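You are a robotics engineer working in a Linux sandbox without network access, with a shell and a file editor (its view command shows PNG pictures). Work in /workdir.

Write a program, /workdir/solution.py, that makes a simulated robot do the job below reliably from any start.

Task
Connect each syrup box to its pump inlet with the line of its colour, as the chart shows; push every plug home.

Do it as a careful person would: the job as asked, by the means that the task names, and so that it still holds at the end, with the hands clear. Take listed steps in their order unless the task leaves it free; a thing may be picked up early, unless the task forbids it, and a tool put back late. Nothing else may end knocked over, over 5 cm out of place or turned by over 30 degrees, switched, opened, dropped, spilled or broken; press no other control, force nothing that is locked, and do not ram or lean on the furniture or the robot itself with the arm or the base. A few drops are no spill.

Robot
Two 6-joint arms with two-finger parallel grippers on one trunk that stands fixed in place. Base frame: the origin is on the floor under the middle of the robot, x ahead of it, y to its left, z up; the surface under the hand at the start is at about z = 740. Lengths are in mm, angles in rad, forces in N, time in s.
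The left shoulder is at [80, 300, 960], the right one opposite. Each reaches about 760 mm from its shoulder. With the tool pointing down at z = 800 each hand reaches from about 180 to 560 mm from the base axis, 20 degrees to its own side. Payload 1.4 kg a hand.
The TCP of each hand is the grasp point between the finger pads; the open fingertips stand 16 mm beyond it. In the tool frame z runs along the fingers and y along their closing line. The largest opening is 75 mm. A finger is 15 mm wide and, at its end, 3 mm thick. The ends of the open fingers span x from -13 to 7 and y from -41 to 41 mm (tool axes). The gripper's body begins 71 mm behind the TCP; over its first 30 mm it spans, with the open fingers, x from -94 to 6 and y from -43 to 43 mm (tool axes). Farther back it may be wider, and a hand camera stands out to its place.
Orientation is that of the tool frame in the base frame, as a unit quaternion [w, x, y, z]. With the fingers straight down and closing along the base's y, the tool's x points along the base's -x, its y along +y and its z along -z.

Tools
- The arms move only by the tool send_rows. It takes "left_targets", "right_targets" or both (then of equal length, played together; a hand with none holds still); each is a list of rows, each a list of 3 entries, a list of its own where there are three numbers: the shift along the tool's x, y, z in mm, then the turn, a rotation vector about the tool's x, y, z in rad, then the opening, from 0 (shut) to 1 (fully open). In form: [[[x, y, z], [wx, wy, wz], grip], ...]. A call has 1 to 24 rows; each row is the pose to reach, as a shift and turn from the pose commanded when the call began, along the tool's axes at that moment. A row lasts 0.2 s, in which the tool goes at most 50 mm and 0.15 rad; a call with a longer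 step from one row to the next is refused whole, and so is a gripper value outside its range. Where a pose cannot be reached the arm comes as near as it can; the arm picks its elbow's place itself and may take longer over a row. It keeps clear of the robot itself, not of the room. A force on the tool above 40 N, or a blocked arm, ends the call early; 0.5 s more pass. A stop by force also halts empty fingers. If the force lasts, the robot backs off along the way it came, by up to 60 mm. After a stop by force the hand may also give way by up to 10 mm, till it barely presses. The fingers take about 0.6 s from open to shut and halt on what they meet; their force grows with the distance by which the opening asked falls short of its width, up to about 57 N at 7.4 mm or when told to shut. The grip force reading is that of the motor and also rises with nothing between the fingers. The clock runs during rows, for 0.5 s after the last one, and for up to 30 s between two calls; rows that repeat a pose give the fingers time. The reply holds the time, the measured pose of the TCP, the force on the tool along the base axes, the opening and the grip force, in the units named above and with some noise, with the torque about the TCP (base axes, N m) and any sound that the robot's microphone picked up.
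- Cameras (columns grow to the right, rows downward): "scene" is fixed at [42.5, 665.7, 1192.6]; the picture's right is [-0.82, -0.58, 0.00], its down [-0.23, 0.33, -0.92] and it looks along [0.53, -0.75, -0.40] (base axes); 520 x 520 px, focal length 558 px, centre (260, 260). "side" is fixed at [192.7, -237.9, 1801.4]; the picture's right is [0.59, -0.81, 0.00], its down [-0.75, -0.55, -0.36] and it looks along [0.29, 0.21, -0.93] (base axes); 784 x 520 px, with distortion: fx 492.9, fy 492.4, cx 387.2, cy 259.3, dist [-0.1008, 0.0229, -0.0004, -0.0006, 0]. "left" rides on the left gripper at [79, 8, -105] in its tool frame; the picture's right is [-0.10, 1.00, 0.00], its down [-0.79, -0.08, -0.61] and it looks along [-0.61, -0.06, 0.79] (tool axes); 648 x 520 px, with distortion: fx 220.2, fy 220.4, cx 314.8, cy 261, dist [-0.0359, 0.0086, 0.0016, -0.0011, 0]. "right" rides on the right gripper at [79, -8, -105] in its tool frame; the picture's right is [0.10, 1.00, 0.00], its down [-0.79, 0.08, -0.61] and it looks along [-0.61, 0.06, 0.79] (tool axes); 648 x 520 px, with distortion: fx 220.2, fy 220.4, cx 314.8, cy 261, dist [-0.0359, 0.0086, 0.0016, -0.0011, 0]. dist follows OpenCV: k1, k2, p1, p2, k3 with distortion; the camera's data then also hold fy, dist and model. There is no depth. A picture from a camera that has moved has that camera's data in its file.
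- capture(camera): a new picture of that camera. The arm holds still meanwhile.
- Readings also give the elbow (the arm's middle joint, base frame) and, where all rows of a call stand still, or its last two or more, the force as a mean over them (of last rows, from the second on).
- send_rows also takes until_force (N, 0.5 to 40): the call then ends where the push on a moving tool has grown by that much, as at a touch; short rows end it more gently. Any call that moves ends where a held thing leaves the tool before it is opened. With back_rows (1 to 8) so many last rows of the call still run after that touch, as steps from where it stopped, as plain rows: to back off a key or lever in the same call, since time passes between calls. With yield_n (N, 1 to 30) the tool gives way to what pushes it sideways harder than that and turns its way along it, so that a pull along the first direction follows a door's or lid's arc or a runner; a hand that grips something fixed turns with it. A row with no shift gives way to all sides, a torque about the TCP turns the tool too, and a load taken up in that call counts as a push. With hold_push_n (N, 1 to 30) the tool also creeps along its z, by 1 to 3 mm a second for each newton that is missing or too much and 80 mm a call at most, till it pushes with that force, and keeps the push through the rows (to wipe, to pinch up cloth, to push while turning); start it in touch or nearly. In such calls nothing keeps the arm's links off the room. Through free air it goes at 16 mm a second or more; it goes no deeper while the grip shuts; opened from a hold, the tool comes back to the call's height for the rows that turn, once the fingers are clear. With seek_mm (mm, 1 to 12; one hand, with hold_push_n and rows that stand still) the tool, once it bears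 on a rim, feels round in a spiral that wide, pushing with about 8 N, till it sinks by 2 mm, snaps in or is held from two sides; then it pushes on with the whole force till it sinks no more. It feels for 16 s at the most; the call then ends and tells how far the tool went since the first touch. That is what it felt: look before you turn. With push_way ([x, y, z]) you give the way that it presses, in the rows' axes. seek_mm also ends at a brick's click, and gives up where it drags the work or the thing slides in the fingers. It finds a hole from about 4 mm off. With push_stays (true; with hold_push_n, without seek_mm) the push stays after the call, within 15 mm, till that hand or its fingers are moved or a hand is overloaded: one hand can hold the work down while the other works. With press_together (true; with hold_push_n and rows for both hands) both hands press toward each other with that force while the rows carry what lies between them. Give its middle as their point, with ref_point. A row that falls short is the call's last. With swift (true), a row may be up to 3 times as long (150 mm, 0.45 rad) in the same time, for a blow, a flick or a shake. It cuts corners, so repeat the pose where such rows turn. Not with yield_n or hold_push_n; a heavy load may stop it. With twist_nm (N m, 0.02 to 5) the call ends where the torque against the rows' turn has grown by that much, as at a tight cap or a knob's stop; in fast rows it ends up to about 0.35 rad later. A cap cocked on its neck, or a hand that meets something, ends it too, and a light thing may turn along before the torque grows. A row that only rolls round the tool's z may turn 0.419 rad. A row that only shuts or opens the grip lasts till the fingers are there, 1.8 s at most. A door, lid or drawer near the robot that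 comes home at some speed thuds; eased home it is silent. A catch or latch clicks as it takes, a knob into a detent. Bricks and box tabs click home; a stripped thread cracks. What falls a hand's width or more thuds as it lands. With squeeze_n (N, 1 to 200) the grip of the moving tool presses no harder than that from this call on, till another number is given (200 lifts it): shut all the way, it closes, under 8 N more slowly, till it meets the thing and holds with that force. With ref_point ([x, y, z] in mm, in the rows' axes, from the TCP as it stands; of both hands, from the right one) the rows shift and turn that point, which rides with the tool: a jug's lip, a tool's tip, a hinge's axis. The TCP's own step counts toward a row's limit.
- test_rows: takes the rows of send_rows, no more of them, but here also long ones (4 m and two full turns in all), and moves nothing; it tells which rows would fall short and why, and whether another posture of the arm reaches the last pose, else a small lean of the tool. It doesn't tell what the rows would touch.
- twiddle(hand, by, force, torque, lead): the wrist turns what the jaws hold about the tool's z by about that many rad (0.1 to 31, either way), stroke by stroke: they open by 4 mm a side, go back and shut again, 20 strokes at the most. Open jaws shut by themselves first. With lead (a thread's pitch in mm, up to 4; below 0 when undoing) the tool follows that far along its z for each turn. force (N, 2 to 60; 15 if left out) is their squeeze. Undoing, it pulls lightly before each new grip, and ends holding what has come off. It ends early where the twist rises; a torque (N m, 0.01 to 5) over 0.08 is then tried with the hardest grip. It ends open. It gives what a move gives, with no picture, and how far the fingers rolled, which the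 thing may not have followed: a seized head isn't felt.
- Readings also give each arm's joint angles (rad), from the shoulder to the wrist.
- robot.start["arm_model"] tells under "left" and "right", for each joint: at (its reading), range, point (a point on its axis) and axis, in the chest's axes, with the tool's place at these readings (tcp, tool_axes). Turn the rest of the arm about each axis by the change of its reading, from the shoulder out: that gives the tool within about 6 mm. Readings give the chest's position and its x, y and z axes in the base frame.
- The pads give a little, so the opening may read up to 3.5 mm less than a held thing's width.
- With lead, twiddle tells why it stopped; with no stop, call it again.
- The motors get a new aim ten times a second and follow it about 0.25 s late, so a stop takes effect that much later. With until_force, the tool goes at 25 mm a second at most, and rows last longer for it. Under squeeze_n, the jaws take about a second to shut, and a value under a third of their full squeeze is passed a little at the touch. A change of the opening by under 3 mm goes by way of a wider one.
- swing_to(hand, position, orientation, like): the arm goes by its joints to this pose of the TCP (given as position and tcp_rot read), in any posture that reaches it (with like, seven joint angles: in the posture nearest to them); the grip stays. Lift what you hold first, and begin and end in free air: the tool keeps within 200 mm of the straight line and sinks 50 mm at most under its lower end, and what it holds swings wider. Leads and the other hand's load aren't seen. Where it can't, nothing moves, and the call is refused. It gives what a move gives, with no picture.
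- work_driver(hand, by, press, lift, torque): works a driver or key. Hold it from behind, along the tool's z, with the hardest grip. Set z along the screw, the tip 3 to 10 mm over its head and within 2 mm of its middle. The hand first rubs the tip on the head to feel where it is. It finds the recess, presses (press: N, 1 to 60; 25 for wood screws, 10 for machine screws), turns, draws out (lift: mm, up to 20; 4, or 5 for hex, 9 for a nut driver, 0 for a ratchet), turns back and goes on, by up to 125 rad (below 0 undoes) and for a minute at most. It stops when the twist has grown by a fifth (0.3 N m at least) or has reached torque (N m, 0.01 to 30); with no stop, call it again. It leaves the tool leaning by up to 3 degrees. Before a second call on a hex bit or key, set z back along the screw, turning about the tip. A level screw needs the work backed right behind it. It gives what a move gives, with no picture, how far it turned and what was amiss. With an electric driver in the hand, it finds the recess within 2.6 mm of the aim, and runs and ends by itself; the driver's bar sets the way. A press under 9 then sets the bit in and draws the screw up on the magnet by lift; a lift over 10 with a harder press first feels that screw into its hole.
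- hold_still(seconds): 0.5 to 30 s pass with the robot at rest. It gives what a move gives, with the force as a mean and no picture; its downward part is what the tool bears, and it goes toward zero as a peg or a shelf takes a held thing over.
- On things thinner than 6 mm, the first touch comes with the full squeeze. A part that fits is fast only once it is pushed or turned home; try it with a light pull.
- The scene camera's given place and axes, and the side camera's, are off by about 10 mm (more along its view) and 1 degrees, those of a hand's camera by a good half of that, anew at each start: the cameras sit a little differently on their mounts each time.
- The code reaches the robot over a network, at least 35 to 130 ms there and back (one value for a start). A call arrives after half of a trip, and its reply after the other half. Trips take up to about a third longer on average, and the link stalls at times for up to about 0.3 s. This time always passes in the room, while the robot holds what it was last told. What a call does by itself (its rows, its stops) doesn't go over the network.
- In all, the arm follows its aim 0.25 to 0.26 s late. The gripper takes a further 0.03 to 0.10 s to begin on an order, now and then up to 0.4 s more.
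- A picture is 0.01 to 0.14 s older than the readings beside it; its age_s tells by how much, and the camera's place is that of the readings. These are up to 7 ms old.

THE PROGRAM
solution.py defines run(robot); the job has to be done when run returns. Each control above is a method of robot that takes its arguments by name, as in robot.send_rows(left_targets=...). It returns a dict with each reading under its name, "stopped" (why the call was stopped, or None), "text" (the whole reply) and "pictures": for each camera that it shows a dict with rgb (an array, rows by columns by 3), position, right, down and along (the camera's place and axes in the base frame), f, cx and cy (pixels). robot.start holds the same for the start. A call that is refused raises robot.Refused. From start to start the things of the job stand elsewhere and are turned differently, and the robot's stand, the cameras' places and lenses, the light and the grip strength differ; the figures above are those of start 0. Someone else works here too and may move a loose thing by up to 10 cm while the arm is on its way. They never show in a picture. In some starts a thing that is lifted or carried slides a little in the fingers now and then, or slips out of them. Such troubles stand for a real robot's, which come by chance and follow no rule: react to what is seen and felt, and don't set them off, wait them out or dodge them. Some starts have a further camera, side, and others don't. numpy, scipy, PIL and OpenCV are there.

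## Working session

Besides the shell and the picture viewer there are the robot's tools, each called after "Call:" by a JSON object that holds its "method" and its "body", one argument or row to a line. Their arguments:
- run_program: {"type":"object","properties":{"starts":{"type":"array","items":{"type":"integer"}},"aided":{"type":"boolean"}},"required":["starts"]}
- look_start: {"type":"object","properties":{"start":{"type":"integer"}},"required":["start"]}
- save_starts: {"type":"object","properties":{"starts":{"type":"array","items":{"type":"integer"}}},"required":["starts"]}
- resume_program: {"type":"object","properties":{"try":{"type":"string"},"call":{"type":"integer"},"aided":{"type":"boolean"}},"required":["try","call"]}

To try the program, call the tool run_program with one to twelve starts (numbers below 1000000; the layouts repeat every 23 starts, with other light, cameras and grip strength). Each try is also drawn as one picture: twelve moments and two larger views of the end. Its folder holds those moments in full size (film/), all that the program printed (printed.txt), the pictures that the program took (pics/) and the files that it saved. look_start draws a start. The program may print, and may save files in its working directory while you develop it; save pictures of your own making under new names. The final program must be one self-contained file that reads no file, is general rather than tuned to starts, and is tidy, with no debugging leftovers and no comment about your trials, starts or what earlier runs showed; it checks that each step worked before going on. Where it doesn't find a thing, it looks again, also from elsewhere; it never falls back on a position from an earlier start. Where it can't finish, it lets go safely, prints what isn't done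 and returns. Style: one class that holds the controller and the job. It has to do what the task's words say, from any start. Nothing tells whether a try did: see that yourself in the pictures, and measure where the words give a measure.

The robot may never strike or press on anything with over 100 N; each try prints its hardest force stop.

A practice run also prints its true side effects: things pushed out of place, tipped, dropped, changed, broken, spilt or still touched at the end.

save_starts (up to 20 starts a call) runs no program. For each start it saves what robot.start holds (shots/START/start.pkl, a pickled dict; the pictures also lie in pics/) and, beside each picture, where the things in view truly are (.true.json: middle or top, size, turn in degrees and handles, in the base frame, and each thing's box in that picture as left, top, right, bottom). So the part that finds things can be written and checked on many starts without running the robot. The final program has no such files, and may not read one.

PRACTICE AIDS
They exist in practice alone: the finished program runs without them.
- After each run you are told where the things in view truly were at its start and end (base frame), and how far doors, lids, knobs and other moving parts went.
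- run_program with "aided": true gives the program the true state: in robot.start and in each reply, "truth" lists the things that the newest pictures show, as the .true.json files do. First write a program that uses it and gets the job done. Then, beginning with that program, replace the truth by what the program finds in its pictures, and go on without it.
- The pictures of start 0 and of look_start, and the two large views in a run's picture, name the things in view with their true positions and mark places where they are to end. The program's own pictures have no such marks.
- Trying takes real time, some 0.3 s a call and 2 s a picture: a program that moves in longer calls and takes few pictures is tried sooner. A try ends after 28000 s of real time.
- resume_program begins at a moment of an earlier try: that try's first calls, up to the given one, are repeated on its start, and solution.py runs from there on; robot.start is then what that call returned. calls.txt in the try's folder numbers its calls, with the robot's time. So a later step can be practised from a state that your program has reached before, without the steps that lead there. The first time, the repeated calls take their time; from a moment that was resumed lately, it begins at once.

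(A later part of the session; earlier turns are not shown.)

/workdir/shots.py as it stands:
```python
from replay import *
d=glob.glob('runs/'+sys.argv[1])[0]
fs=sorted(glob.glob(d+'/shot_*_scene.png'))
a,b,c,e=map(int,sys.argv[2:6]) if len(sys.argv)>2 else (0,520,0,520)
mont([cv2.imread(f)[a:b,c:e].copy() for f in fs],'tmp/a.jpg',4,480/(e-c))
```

```bash
cd /workdir && python3 shots.py '034*'; cut -c1-150 runs/034*/log.txt
```

```text
TUG 571 blue [270. -96. 740.]
  pinch 571 (array([286., 154., 740.]), -36, 'right', 0.0, 0, 0)
  pinch 574 (array([286., 166., 740.]), 162, 'right', 0.0, 0, 0)
  width 3.8
  held back [ 121.66 -192.48  147.78] None
  held back [ 120.43 -184.25  111.32] None
  pinch 597 (array([ 408., -170.,  740.]), -65, 'left', 0.4, 0.3, 0)
 NO WAY 597 [374.71 322.32 924.5 ] [ 379.46 -175.49  831.2 ] 2.6475402190125834
TUG 613 blue [ 274. -146.  740.]
  pinch 613 (array([308.,  40., 740.]), 39, 'right', 0.0, 0, 0)
  pinch 615 (array([286.,  60., 740.]), 37, 'right', 0.0, 0, 0)
  width 3.8
  held back [ 39.36 -63.68 104.61] [ 9.59 12.28 -4.96]
  held back [ 66.35 -85.69 108.8 ] [10.48 19.1  -4.63]
  held back [ 89.17 -98.12  87.95] [ 5.25 18.32  1.4 ]
  pinch 633 None
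TUG 648 blue [ 276. -144.  740.]
  pinch 648 (array([316.,  32., 740.]), 34, 'right', 0.0, 0, 0)
  pinch 650 (array([286.,  60., 740.]), 38, 'right', 0.0, 0, 0)
  pinch 653 (array([284.,  58., 740.]), 24, 'right', 0.0, 0, 0)
  width 4.3
  held back [ 39.99 -63.3  105.09] [10.9  14.35 -3.39]
  held back [ 68.45 -83.69 110.48] [ 7.97 21.6  -1.75]
  held back [ 89.35 -94.44  91.69] [ 3.58 19.66 -1.36]
  pinch 670 None
END 1059.7 [('blue', 'blue')]
```

View /workdir/tmp/a.jpg

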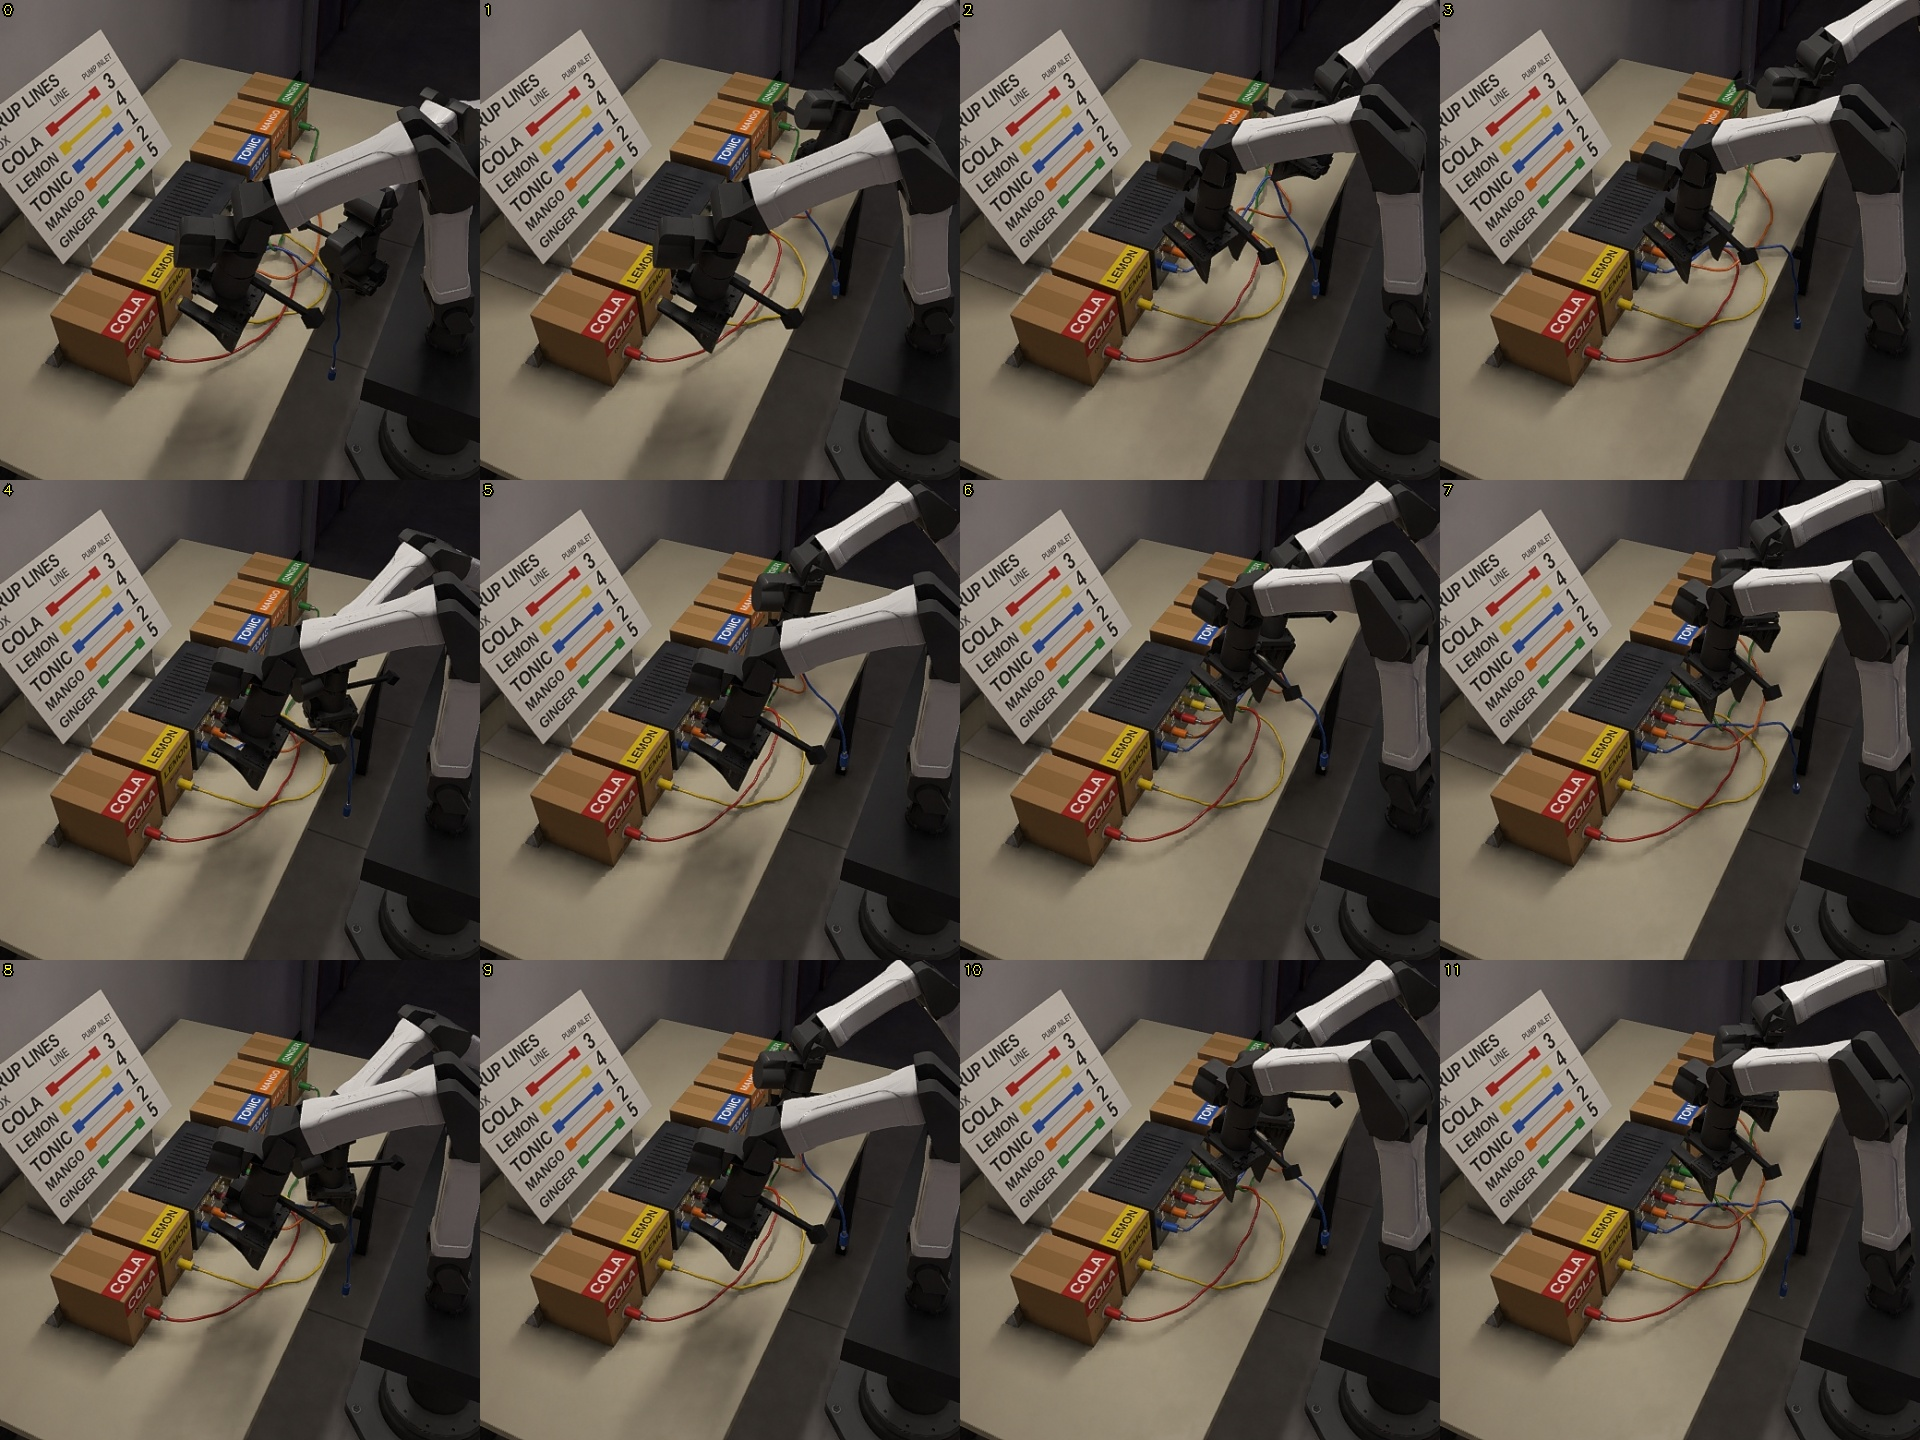

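```bash
cd /workdir && wc -l parts/*.py && cat parts/0head.py parts/1motion.py
```

```text
  102 parts/0head.py
  253 parts/1motion.py
  396 parts/2vision.py
  125 parts/3plugs.py
   48 parts/4chart.py
  253 parts/5plan.py
  404 parts/6handle.py
  212 parts/7job.py
 1793 total
"""Connects each syrup box to its pump inlet with the line of its colour.

Lengths are in mm, angles in rad. A pose is a pair (position, rotation matrix).
"Read" poses are those that the motors report; all others are corrected by a
calibration that the hand cameras keep up against the fronts of boxes and pump.
"""
import itertools
from types import SimpleNamespace as Record

import cv2
import numpy as np
from scipy.optimize import linear_sum_assignment
from scipy.spatial.transform import Rotation

DEG = np.pi / 180
X, Y, Z = np.eye(3)
SPOKES = np.array([(0, np.cos(a), np.sin(a)) for a in np.arange(24) * 15 * DEG])
SIDES = {"left": 1, "right": -1}
JOINTS = [0, 1, 3, 4, 5, 6]
JOINT_STIFFNESS = np.array([80e3, 80e3, 80e3, 10e3, 10e3, 10e3])  # N mm / rad
JOINT_SLACK = np.array([2.5, 1.5, 2, 4, 4, 4]) / 1000  # their play from picture to picture
# How far a joint's aim leads it when it runs down and up; refined while working.
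FRICTION_LEAD = np.array([[-6, -22, -18, -17, -16, -15], [6, 18, 12, 16, 16, 15]]) / 1000
MOST_STRAIN = np.array([40, 40, 40, 80, 80, 80]) / 1000  # extra lead against a line's pull

# Hue, its tolerance and the least saturation of each line and label.
COLOURS = {"red": (2, 12, 0.5), "yellow": (49, 8, 0.52), "blue": (223, 18, 0.4),
           "orange": (23.5, 7, 0.5), "green": (120, 34, 0.32)}
# The digits 1 to 5 as pen strokes: x and y of each point in turn.
DIGITS = [(2, 5, 9, 0, 9, 24, 1, 24, 16, 24),
          (1, 6, 4, 1, 8, 0, 13, 1, 15, 6, 12, 11, 4, 18, 1, 24, 16, 24),
          (1, 5, 4, 1, 10, 0, 14, 3, 14, 8, 7, 12, 14, 14, 15, 19, 12, 23, 5, 24, 1, 19),
          (12, 24, 12, 0, 0, 17, 17, 17),
          (15, 0, 3, 0, 2, 11, 8, 9, 14, 11, 15, 17, 13, 23, 5, 24, 1, 19)]
TABLE_COLOUR = np.array([200, 185, 160])
FRONTS = [*COLOURS, "pump"]

TABLE = 740.0
EDGE = 240.0  # about how far the table reaches out before the fronts
SIGHT = 750.0  # how far a hand camera sees well
TRUNK_LIMIT = 192.0  # the least x of a hand camera
SOCKET_HEIGHT = 45.0
INLET_PITCH = 46.0
SIZES = {name: np.array([150, 250, 120] if name == "pump" else [150, 110, 135]) for name in FRONTS}
GRID_STEP = 2
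GRID = np.moveaxis(np.mgrid[170:690:GRID_STEP, -720:720:GRID_STEP, TABLE:TABLE + 1][..., 0], 0, 2)

# A plug, measured along its axis from the middle of its coloured barrel.
BARREL_RADIUS = 9.0
BARREL_END = 15.0
NOZZLE_END = 31.0
FERRULE_END = -27.0
LINE_LENGTH = 550.0
SEEN = 0.36  # the share of its outline at which a plug in a socket counts as seen
LIKELY, SURE = 0.7, 1.0  # qualities of a lying plug's match

# The hand leans back by TILT to keep its body off the boxes; TIP is then its lowest point.
TILT = 42 * DEG
OTHER_TILTS = (25 * DEG, 10 * DEG, -5 * DEG)
TIP = np.array([5.7, 0.0, 16.0])
WRIST = np.array([-44.0, 0.0, -166.0])
GRASP_BEHIND = 11.0
HELD_WIDTH = (13.5, 17.9)
HOVER, OVER_HOSES, ON_TABLE = 75.0, 5.5, -3.0  # heights aimed at with TIP
CARRY_PACE = 28.0
LEAST_LAG, MOST_LAG = 24.0, 45.0  # a hand is held back; at a first try and at the last
TIME_LIMIT = 2400.0

# Where the tip is aimed, aside and above a socket, and where it feels round from there.
# It is run OVERRUN past the socket's face, and so slides down that by a few mm.
AIM = np.array([0.0, 1.6])
PECKS = np.array([(0, 0), (0, -2.2), (0, 2.5), (2, 0), (-2, 0),
                  (0, 0), (1.8, -3), (-1.8, -3), (2, 3), (-2, 3)])
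OVERRUN = 5.0
LIGHT_PUSHES, HARD_PUSHES = (3.0, 6.5, 10.0), (18.0, 22.0, 26.0)  # N

# Places to look from: x, y, z, heading and tilt. The outlooks' x counts from the row of fronts.
APART = (320, 320, 1010, 0, 0)
SURVEY = [(330, 160, 960, -10, 42), (340, 300, 930, -50, 30), (340, 240, 940, 30, 35)]
FARTHER_OUT = [(330, 450, 980, 0, 40), (330, 120, 1020, -25, 30), (330, 330, 1020, 15, 30)]
OUTLOOKS = [(-160, 320, 925, 0, 13), (-135, 170, 960, -10, 8), (-145, 430, 940, -10, 12)]


class SyrupLines:
    def __init__(self, robot):
        self.robot = robot
        self.reading = dict(robot.start)
        self.arms = {name: self.make_arm(name, 13 * i) for i, name in enumerate(SIDES)}
        # The calibration holds, for each arm, joint offsets, shoulder sag and camera
        # mount, and then x, y and turn of each front.
        arm = [0.01, 0.02, 0.02, 0.04, 0.04, 0.06, 0.02, 7, 7, 7, 0.01, 0.01, 0.01]
        self.state = np.zeros(26 + 3 * len(FRONTS))
        self.spread = np.diag(np.square(2 * arm + [50, 50, 0.2] * len(FRONTS)))
        self.slots = {name: slice(26 + 3 * i, 29 + 3 * i) for i, name in enumerate(FRONTS)}
        self.found = set()
        self.chart = np.zeros((5, 5))
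        self.ports = []
        self.ground = {}
        self.failed = []
        self.pinches = []
        self.snapped = False

    # ---------------------------------------------------------------- geometry

    @staticmethod
    def turn(vector):
        return cv2.Rodrigues(np.asarray(vector, float))[0]

    @staticmethod
    def turn_of(matrix):
        return Rotation.from_matrix(matrix).as_rotvec()

    @staticmethod
    def unit(vectors):
        return vectors / (np.linalg.norm(vectors, axis=-1, keepdims=True) + 1e-12)

    @staticmethod
    def level(heading):
        return np.stack([np.cos(heading), np.sin(heading), 0.0 * heading], -1)

    @staticmethod
    def distance(points, place):
        """How far points are from a place, seen from above."""
        return np.linalg.norm((points - place)[..., :2], axis=-1)

    @staticmethod
    def heading_of(axis):
        return np.arctan2(axis[1], axis[0])

    def attitude(self, heading, tilt, lean=0.0):
        """Tool axes: fingers down, camera looking along heading, leaning back and aside."""
        return (self.turn(heading * Z) @ self.turn(lean * X) @ self.turn(-tilt * Y)
                @ np.diag([-1.0, 1.0, -1.0]))

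    def make_arm(self, name, first):
        start = self.robot.start
        model = start["arm_model"][name]
        chest, axes = np.array(start["chest position"]), np.array(start["chest axes"])
        tool = Rotation.from_matrix((np.array(model["tool_axes"]) @ axes).T).as_matrix()
        picture = start["pictures"][name]
        upright = np.c_[picture["right"], picture["down"], picture["along"]] * [-1, -1, 1]
        arm = Record(
            name=name, side=SIDES[name], slot=slice(first, first + 13),
            zero=np.array(model["at"])[JOINTS], limits=np.array(model["range"])[JOINTS].T,
            points=chest + np.array(model["point"])[JOINTS] @ axes,
            axes=self.unit(np.array(model["axis"])[JOINTS] @ axes),
            tool=(chest + np.array(model["tcp"]) @ axes, tool),
            lead=FRICTION_LEAD.copy(), slack=np.zeros(6), strain=np.zeros(6),
            held=None, leash=MOST_LAG, gains=None, opening=min(start[name + "_opening"], 75.0))
        arm.camera = ((picture["position"] - arm.tool[0]) @ tool,
                      Rotation.from_matrix(tool.T @ upright).as_matrix())
        arm.joints = self.inverse(arm, self.read_pose(arm), arm.zero)[0]
        arm.aim = arm.joints.copy()
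        return arm

    def other(self, arm):
        return next(other for other in self.arms.values() if other is not arm)

    def forward(self, arm, joints):
        """The tool's position and axes, and a point on and the direction of each joint axis."""
        turn, shift, points, axes = np.eye(3), np.zeros(3), [], []
        for point, axis, angle in zip(arm.points, arm.axes, joints - arm.zero):
            points.append(turn @ point + shift)
            axes.append(turn @ axis)
            turn = turn @ self.turn(axis * angle)
            shift = points[-1] - turn @ point
        return turn @ arm.tool[0] + shift, turn @ arm.tool[1], np.array(points), np.array(axes)

    def inverse(self, arm, pose, joints=(0, 0.9, 1.6, 0.3, 1.57, 0)):
        """Joint angles for a pose, without regard to their ends, and whether they reach it."""
        joints = np.array(joints, float)
        for _ in range(30):
            position, turn, points, axes = self.forward(arm, joints)
            error = np.r_[(pose[0] - position) / 200, self.turn_of(pose[1] @ turn.T)]
            if error @ error < 1e-9:
                return joints, True
            rates = np.c_[np.cross(axes, position - points) / 200, axes]
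            step = np.linalg.solve(rates @ rates.T + 1e-3 * np.eye(6), rates @ error)
            joints += step * min(1.0, 0.5 / np.abs(step).max())
        return joints, False

    def read_pose(self, arm):
        w, x, y, z = self.reading[arm.name + "_tcp_rot"]
        return (np.array(self.reading[arm.name + "_position"], float),
                Rotation.from_quat([x, y, z, w]).as_matrix())

    def reach_of(self, arm, joints):
        """How far out the wrist is, from about -1 to 1: the shoulder sags with it."""
        points = self.forward(arm, joints)[2]
        return np.linalg.norm((points[3] - points[1])[:2]) / 200 - 1.5

    def offsets(self, arm, joints):
        """True joint angles less read ones."""
        own = self.state[arm.slot]
        return own[:6] + arm.slack + np.eye(6)[1] * own[6] * self.reach_of(arm, joints)

    def pose(self, arm):
        return self.forward(arm, arm.joints + self.offsets(arm, arm.joints))[:2]

    def joints_for(self, arm, pose, margin=0.0):
        """The joint readings at which the tool has this pose, or None if there are none."""
        joints, reached = self.inverse(arm, pose)
        joints -= self.offsets(arm, joints)
        low, high = arm.limits
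        stretched = joints[2] < 0.35 + 2 * margin
        if not reached or stretched or min(*(joints - low), *(high - joints)) < 0.035 + margin:
            return None
        position, turn = self.forward(arm, joints)[:2]
        camera = position + turn @ arm.camera[0]
        return joints if camera[0] > TRUNK_LIMIT + 150 * margin else None

    # ------------------------------------------------------------------ motion

    def note(self, reply):
        self.reading.update(reply)
        self.snapped |= "snap" in str(reply.get("heard"))
        for arm in self.arms.values():
            joints = np.array(self.reading[arm.name + "_joint angles"])[JOINTS]
            arm.joints = self.inverse(arm, self.read_pose(arm), joints)[0]

    def send(self, arm, aims, **options):
        """Plays joint aims as rows, one each; False if the robot stopped on the way."""
        aims = np.clip(aims, arm.limits[0] + 0.004, arm.limits[1] - 0.004)
        for first in range(0, len(aims), 24):
            origin, axes = self.forward(arm, arm.aim)[:2]
            rows = []
            for aim in aims[first:first + 24]:
                position, turn = self.forward(arm, aim)[:2]
                rows.append([((position - origin) @ axes).tolist(),
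                             self.turn_of(axes.T @ turn).tolist(), arm.opening / 75])
            try:
                self.note(self.robot.send_rows(**{arm.name + "_targets": rows}, **options))
                failed = self.reading["stopped"] or "out of reach" in self.reading["text"]
            except self.robot.Refused:
                failed = True
            arm.aim = aim
            if failed:
                for either in self.arms.values():
                    self.rest(either)
                return False
        return True

    def rest(self, arm):
        """Commands the pose where the arm is, so that the commanded pose is known."""
        arm.aim = arm.joints.copy()
        try:
            self.note(self.robot.swing_to(
                hand=arm.name, position=self.reading[arm.name + "_position"],
                orientation=self.reading[arm.name + "_tcp_rot"],
                like=self.reading[arm.name + "_joint angles"]))
        except self.robot.Refused:
            pass

    def steps(self, arm, start, goal, pace):
        """Joint aims from start to goal that move the tool by at most pace each."""
        probes = [self.forward(arm, joints) for joints in np.linspace(start, goal, 7)]
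        count = max(max(np.linalg.norm(b[0] - a[0]) / pace,
                        np.linalg.norm(self.turn_of(a[1].T @ b[1])) / min(0.13, pace / 120))
                    for a, b in zip(probes, probes[1:]))
        return list(np.linspace(start, goal, int(6 * count) + 2)[1:])

    def led(self, arm, joints, change):
        """The aim at which joints that run in the sense of change come to rest there."""
        return joints + np.where(change > 0, arm.lead[1], arm.lead[0])

    def learn_friction(self, arm, goal, change):
        for j in np.flatnonzero(np.abs(change) > 0.012):
            arm.lead[int(change[j] > 0), j] += np.clip(goal[j] - arm.joints[j], -0.015, 0.015) / 2
        arm.lead = np.clip(arm.lead, FRICTION_LEAD - 0.03, FRICTION_LEAD + 0.03)

    def drive(self, arm, way, pace=35.0, learn=True):
        """Goes through joint readings, leading each joint by what its friction holds back."""
        aims = [arm.aim]
        for previous, goal in zip([arm.joints, *way], way):
            change = goal - previous
            aim = np.where(np.abs(change) > 0.001, self.led(arm, goal, change), aims[-1])
            aims += self.steps(arm, aims[-1], aim, pace)
        easing = [aims[-1] + share * (aims[-2] - aims[-1]) for share in (0.4, 0.12, 0, 0)]
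        if not self.send(arm, aims[1:-1] + easing):
            return False
        if learn and not arm.held:
            self.learn_friction(arm, goal, change)
        return True

    def lag(self, arm, joints):
        """How far the tool is from where these joint readings would have it."""
        return np.linalg.norm(self.read_pose(arm)[0] - self.forward(arm, joints)[0])

    def move(self, arm, *poses, pace=35.0, learn=True):
        """Goes through poses; False if one is out of reach or the arm was stopped."""
        way = [self.joints_for(arm, pose) for pose in poses]
        return all(joints is not None for joints in way) and self.drive(arm, way, pace, learn)

    def run_up(self, arm, pose, point, way):
        """A joint motion that brings a point of the tool straight in and turns every joint."""
        goal, changes = self.inverse(arm, pose)[0], []
        for yaw, pitch in itertools.product((-0.03, 0, 0.03), repeat=2):
            turn = self.turn(yaw * Z) @ pose[1] @ self.turn(pitch * Y)
            start = pose[0] + (pose[1] - turn) @ point - 12 * way
            changes.append(goal - self.inverse(arm, (start, turn), goal)[0])
        return max(changes, key=lambda change: np.abs(change[:5]).min())

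    def land(self, arm, pose, run_up, gain):
        """Backs off and runs up to a pose: joints that start from rest would stick or jump.

        The share gain of what they miss it by is added to their lead for the next time.
        """
        goal = self.joints_for(arm, pose)
        if goal is None:
            return False
        back = self.led(arm, goal + arm.strain - run_up, -run_up)
        aim = self.led(arm, goal + arm.strain, run_up)
        if not self.send(arm, [*self.steps(arm, arm.aim, back, 15), back,
                               *np.linspace(aim - run_up, aim, 5), aim]):
            return False
        missed = np.clip(goal - arm.joints, -MOST_STRAIN / 2, MOST_STRAIN / 2)
        arm.strain = np.clip(arm.strain + gain * missed, -MOST_STRAIN, MOST_STRAIN)
        return True

    def press(self, arm, pose, point, force):
        """Aims so far past a pose that the soft joints there bear a force at a tool's point.

        A hard push is left to the robot's force control, and taken off again at once.
        """
        goal = self.joints_for(arm, pose, -0.08)
        if goal is None:
            return
        ahead = self.inverse(arm, (pose[0] + 2 * self.unit(force), pose[1]), goal)[0]
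        change = ahead - self.offsets(arm, goal) - goal
        position, turn, pivots, hinges = self.forward(arm, ahead)
        give = np.cross(hinges, position + turn @ point - pivots) @ force / JOINT_STIFFNESS
        aim = np.where(np.abs(change) > 0.001, self.led(arm, goal, change), goal) + give
        aims = self.steps(arm, arm.aim, aim + arm.strain, 45)
        if np.linalg.norm(force) < HARD_PUSHES[0] - 1:
            self.send(arm, aims)
        else:
            way = self.unit(force) @ self.forward(arm, arm.aim)[1]
            self.send(arm, aims + aims[-1:] * 4, push_way=way.tolist(),
                      hold_push_n=float(np.linalg.norm(force)))
            log('   hard', self.robot.n, self.reading[arm.name + '_force'], self.reading.get(arm.name + '_mean force'), self.pose(arm)[0] - pose[0], self.turn_of(self.pose(arm)[1] @ pose[1].T) / DEG)
            self.rest(arm)

    def relax(self, arm):
        """Takes a push off."""
        aim = arm.joints + arm.lead.mean(axis=0) + arm.strain
        self.send(arm, self.steps(arm, arm.aim, aim, 45))

    def grip(self, arm, opening):
        """Sets the fingers' opening and gives the one that they reach."""
        arm.opening = opening
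        for _ in range(3):
            if self.send(arm, [arm.aim] * 2):
                break
        return self.reading[arm.name + "_opening"]
```

```bash
cd /workdir && cat parts/5plan.py
```

```text
    # ---------------------------------------------------------------- planning

    def hand_shape(self, arm, joints, opening):
        """Centres and radii of balls that stand for a hand, and for the plug in it."""
        position, turn, pivots, _ = self.forward(arm, joints + self.offsets(arm, joints))
        half = opening / 2
        edges = np.vstack([np.linspace((-13, half + 3, 16), (-55, half + 18, -36), 8),
                           np.linspace((-55, half + 18, -36), (-94, half + 28, -57), 6),
                           np.linspace((-55, half + 4, -36), (-94, half + 8, -57), 6),
                           np.linspace((-20, half + 15, -22), (-44, half + 30, -62), 5),
                           np.linspace((6, half + 3, 16), (8, half + 31, -62), 8),
                           np.linspace((-94, 0, -71), (-94, 43, -71), 3),
                           list(itertools.product((-94, -44, 6), [43], (-71, -101)))])
        balls = [(*point, 0) for point in np.vstack([edges, edges * [1, -1, 1]])]
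        balls += [(*WRIST, 36), (*WRIST + 36 * Z, 36), (*arm.camera[0], 26), (35, 0, -105, 12)]
        if arm.held:
            balls += [(*arm.held.centre + along * arm.held.axis, 0) for along in (-25, 12)]
        balls = np.array(balls)
        wrist = position + turn @ WRIST
        shaft = self.unit(pivots[4] - wrist)
        lid = 85 * shaft + 30 * SPOKES[::3, 1:] @ [turn[:, 2], np.cross(shaft, turn[:, 2])]
        return (np.vstack([position + balls[:, :3] @ turn.T, wrist + 55 * shaft, wrist + lid]),
                np.r_[balls[:, 3], 34, [9] * len(lid)])

    def clearance(self, arm, joints, opening):
        """How far a hand keeps from boxes, pump, seated plugs and a hand that holds a hose,
        and its body from the table."""
        centres, radii = self.hand_shape(arm, joints, opening)
        blocks = [(name, SIZES[name] * [0.5, 0, 0.5], SIZES[name] / 2) for name in self.found]
        blocks += [(port.front, (-22, INLET_PITCH * (2 - port.index), SOCKET_HEIGHT), (22, 9, 9))
                   for port in self.ports if port.done]
        least = np.min((centres[:, 2] - radii - TABLE)[radii > 0])
        for name, middle, half in blocks:
            foot, axes = self.front(name)
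            out = np.abs((centres - foot) @ axes - middle) - half
            gaps = np.linalg.norm(np.maximum(out, 0), axis=1) + np.minimum(out.max(axis=1), 0)
            least = min(least, np.min(gaps - radii))
        if self.other(arm).opening == 0:
            places, sizes = self.hand_shape(self.other(arm), self.other(arm).joints, 0)
            gaps = np.linalg.norm(centres - places[:, None], axis=2) - sizes[:, None] - radii
            least = min(least, gaps.min() - 25)
        return least

    def fits(self, arm, pose, opening, room, margin=0.0):
        """Whether the hand reaches a pose and has room there."""
        joints = self.joints_for(arm, pose, margin) if arm.side * pose[0][1] > -200 else None
        return joints is not None and self.clearance(arm, joints, opening) > room

    def travel(self, arm, goal):
        """Goes to a pose by the lowest way that keeps clear; False if it did not get there."""
        start, last = self.pose(arm), self.joints_for(arm, goal)
        if last is None:
            return False
        opening = max(arm.opening, self.reading[arm.name + "_opening"])
        room = min(22, *(self.clearance(arm, joints, opening) for joints in (arm.joints, last))) - 2
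        ways = [[self.joints_for(arm, (np.r_[place[:2] - back * X[:2], TABLE + height], turn))
                 for place, turn in (start, goal) if place[2] < TABLE + height - 10 or back]
                for height, back in itertools.product((HOVER, 120, 190, 260), (0, 40, 80))]
        for way in sorted(ways, key=lambda way: sum(joints is None for joints in way)):
            way = [joints for joints in way if joints is not None] + [last]
            path = [joints for a, b in zip([arm.joints, *way], way)
                    for joints in self.steps(arm, a, b, 20)]
            if all(self.clearance(arm, joints, opening) > room for joints in path):
                if arm.held:
                    return self.carry(arm, path)
                return self.drive(arm, way) and self.lag(arm, last) < MOST_LAG
        log(' NO WAY', self.robot.n, start[0], goal[0], room)
        return False

    def carry(self, arm, path):
        """Takes a plug along a path in short legs, and gives up where a caught line holds it."""
        lag = 0
        while path and lag < arm.leash:
            count = 3 if lag < 12 else 1
            leg, path = path[:count], path[count:]
            if not self.drive(arm, leg, CARRY_PACE):
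                return False
            lag = self.lag(arm, leg[-1])
            if lag > 12: log('  lag', round(lag))
        if lag >= arm.leash: log('  held back', self.robot.n, round(lag))
        return lag < arm.leash

    def squared(self, plug, grasp):
        """Centre and axis of a lying plug once fingers that close askew have turned it."""
        axis = self.level(self.heading_of(plug.axis) + grasp.skew)
        return plug.centre + 7 * (axis - plug.axis), axis

    def grasp_pose(self, plug, grasp, height):
        """The pose with the fingertips round a lying plug and so high over the table."""
        centre, axis = self.squared(plug, grasp)
        heading = self.heading_of(grasp.sense * axis)
        turn = self.attitude(heading, grasp.tilt, grasp.lean)
        up = -self.attitude(heading, 0, grasp.lean)[:, 2]
        tips = centre - GRASP_BEHIND * grasp.tilt / TILT * self.level(heading)
        return tips + up * (TABLE + height - tips[2]) / up[2] - turn @ TIP, turn

    def ideal_hold(self, colour):
        turn = self.attitude(0, TILT)
        return Record(colour=colour, axis=X @ turn,
                      centre=TIP + np.array([GRASP_BEHIND, 0, BARREL_RADIUS]) @ turn)

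    def held_pose(self, held, centre, axis):
        """The pose that brings a held plug to a place, with the fingers closing level."""
        aside = self.unit(np.cross(Z, axis)) * np.sign(held.axis @ [-1, 0, 1])
        across = self.unit(Y - held.axis[1] * held.axis)
        turn = (np.c_[axis, aside, np.cross(axis, aside)]
                @ np.array([held.axis, across, np.cross(held.axis, across)]))
        return centre - turn @ held.centre, turn

    def port_pose(self, held, port, gap, offset=(0, 0)):
        """The pose with a held plug's tip so far before a port, and aside and above by offset."""
        mouth, way = self.socket(port.front, port.index)
        shift = self.front(port.front)[1] @ [-gap - NOZZLE_END, *offset]
        return self.held_pose(held, mouth + shift, way)

    def serves(self, arm, port, held=None):
        """Whether an arm can push a plug home, held as it is or else as it should be."""
        if not held and port.front != "pump" and arm.side * self.seat(port)[0][1] < -100:
            return False
        room, margin = (-2, 0.0) if held else (-30, 0.04)
        held = held or self.ideal_hold(port.colour)
        return all(self.fits(arm, self.port_pose(held, port, gap), 17, room, margin)
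                   for gap in (BARREL_END - NOZZLE_END, 20))

    def has_room(self, plug, grasp, spare=2.0):
        """Whether the hand can come down for a grasp, with so much to spare."""
        room = spare + (2 if grasp.opening > 30 else -1)
        return all(self.fits(grasp.arm, self.grasp_pose(plug, grasp, height), grasp.opening,
                             room, spare / 100) for height in (0, 35, HOVER))

    def choose_grasp(self, plug, port, arms):
        """The best way to pick up a plug; it is direct if it serves to push the plug home."""
        options = []
        for arm in arms:
            serves, far_over = self.serves(arm, port), arm.side * plug.centre[1] < -150
            for sense, tilt, lean, (skew, opening) in itertools.product(
                    (1, -1), (TILT, *OTHER_TILTS), (0, 10, -10, 20, -20, 30, -30),
                    ((0, 33), (0, 26), (13, 35), (-13, 35), (26, 39), (-26, 39))):
                direct = serves and sense == 1 and tilt == TILT and abs(lean) < 30
                cost = ((abs(lean) + abs(skew)) / 30 + abs(lean) // 30 + (opening < 30) / 2
                        + 0.9 * far_over + 2.5 * self.setbacks(plug, (arm.name, sense)))
                if not direct:
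                    cost += 3 + abs(tilt / DEG - 25) / 50 + (sense < 0) + (not serves) / 2
                options.append(Record(arm=arm, sense=sense, tilt=tilt, lean=lean * DEG,
                                      skew=skew * DEG, opening=opening, direct=direct, cost=cost))
        beyond = set()
        for grasp in sorted(options, key=lambda option: option.cost):
            kind = grasp.arm.name, grasp.sense, grasp.tilt, grasp.skew
            if not (grasp.lean or kind in beyond
                    or self.fits(grasp.arm, self.grasp_pose(plug, grasp, 0), 0, -np.inf, -0.2)):
                beyond.add(kind)
            if kind not in beyond and self.has_room(plug, grasp):
                return grasp
        return None

    def hangs(self, place):
        return self.row() - place[0] > EDGE

    def choose_pinch(self, colour, end, arms):
        """A free stretch of hose near a line's end and a grasp for it, or None.

        For an end that hangs down, that is at the table's edge, with the farther arm if it can.
        """
        hangs = self.hangs(end)
        own = cv2.GaussianBlur(self.ground[colour], (0, 0), 1.5)
        dx, dy = np.gradient(own)
        headings = np.arctan2(*(cv2.GaussianBlur(product, (0, 0), 4)
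                                for product in (-2 * dx * dy, dy * dy - dx * dx))) / 2
        weights = (2, 0.3, 0) if hangs else (1, 1, 0)
        costs = np.linalg.norm((GRID - end) * weights, axis=2) + 400 * self.crowding(colour)
        for centre in self.pinches:
            costs += (15 if hangs else 60) * (self.distance(GRID, centre) < 25)
        for port in self.ports:
            if port.done or port.filled:
                costs += 120 * (self.distance(GRID, self.seat(port)[0] - 50 * X) < 55)
        out = self.row() - GRID[..., 0]
        cells = np.argwhere((own > np.maximum(0.25, 0.85 * cv2.dilate(own, np.ones((5, 5)))))
                            & (hangs | (self.distance(GRID, end) > 45))
                            & (out > 15) & (out < EDGE + 9 * hangs))
        for cell in sorted(map(tuple, cells), key=lambda cell: costs[cell])[:500:10]:
            hose = Record(centre=GRID[cell], axis=self.level(headings[cell]))
            for (lean, skew), arm, sense, tilt in itertools.product(
                    ((0, 0), (0.3, 0), (-0.3, 0), (0, 0.5), (0, -0.5)),
                    sorted(arms, key=lambda arm: arm.side * hose.centre[1], reverse=not hangs),
                    (1, -1), (0.0, 0.4, -0.3)):
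                grasp = Record(arm=arm, sense=sense, tilt=tilt, lean=lean, skew=skew,
                               opening=26 + 12 * abs(skew))
                if self.has_room(hose, grasp, 3):
                    return hose, grasp
        return None

    def setbacks(self, plug, way=None):
        """How often picking has failed at this plug's place, in one way or in any."""
        return sum(np.linalg.norm(centre - plug.centre) < 20 and way in (None, tried)
                   for centre, tried in self.failed)

    def crowding(self, colour):
        """How much of the other lines lies round each cell of the grid."""
        return cv2.GaussianBlur(sum(self.ground[other] for other in COLOURS if other != colour),
                                (0, 0), 10 / GRID_STEP)

    def on_grid(self, values, points):
        return self.sample(values, (np.atleast_2d(points) - GRID[0, 0])[:, 1::-1] / GRID_STEP)

    def choose_spot(self, arm, port):
        """A free place to lay the held plug, where it can be taken so as to be pushed home."""
        lay = arm.held.lay
        here = lay.centre if port.front == "pump" else self.pose(arm)[0]
        backs, ys, twists = np.mgrid[50:191:20, -540:541:20, -45:46:15].reshape(3, -1)
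        centres = np.c_[self.row() - backs, ys, np.full(len(ys), TABLE + BARREL_RADIUS)]
        # Once a plug is let go, its springy hose turns it most of the way back into line.
        trails = (centres - lay.centre + 150 * lay.axis)[:, :2]
        laid, sprung = (self.level(self.heading_of(trails.T) + share * twists * DEG)
                        for share in (1, 0.15))
        costs = (self.distance(centres, here) / 150
                 + self.distance(centres, self.seat(port)[0]) / 400
                 + np.maximum(150 - np.linalg.norm(trails, axis=1), 0) / 100
                 + (twists / 150) ** 2 - (laid - sprung)[:, 0] / 5)
        if port.front != "pump":  # laid beyond the pump, a line winds round the others
            seat = self.seat(port)[0][1]
            costs += np.maximum(np.abs(ys - seat) - abs(here[1] - seat) - 60, 0) / 25
        crowding = self.crowding(port.colour)
        for along in (-25, 0, 25):
            costs += 8 * self.on_grid(crowding, centres + along * sprung)
        for centre in port.spots:
            costs += 2 * (self.distance(centres, centre) < 45)
        for other in self.ports:
            if other.colour == port.colour and other.done:
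                spans = self.distance(centres - 100 * laid, self.seat(other)[0] - 100 * X)
                costs += np.maximum(spans - (LINE_LENGTH - 150), 0) / 10
        grasps = [Record(arm=taker, sense=1, tilt=TILT, lean=0.0, skew=skew)
                  for taker in self.arms.values() if self.serves(taker, port)
                  for skew in (0.3, -0.3)]
        costs += 20 * np.all([grasp.arm.side * ys < -170 for grasp in grasps], axis=0)
        halfway, limit = None, np.inf
        for i in np.argsort(costs)[:2000]:
            if costs[i] > limit:
                break
            spot, then = (Record(centre=centres[i], axis=axes[i]) for axes in (laid, sprung))
            position, turn = self.held_pose(arm.held, spot.centre, spot.axis)
            if not all(self.fits(arm, (position + up * Z, turn), 30, 10, 0.02) for up in (12, 35)):
                continue
            if any(self.fits(grasp.arm, self.grasp_pose(then, grasp, 0), 35, 8, 0.06)
                   for grasp in grasps):
                return spot
            if not halfway and self.distance(spot.centre, lay.centre) > 100:
                halfway, limit = spot, costs[i] + 4
        return halfway

    def row(self):
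        """The x of the row of fronts."""
        return np.median([self.front(name)[0][0] for name in self.found])
```

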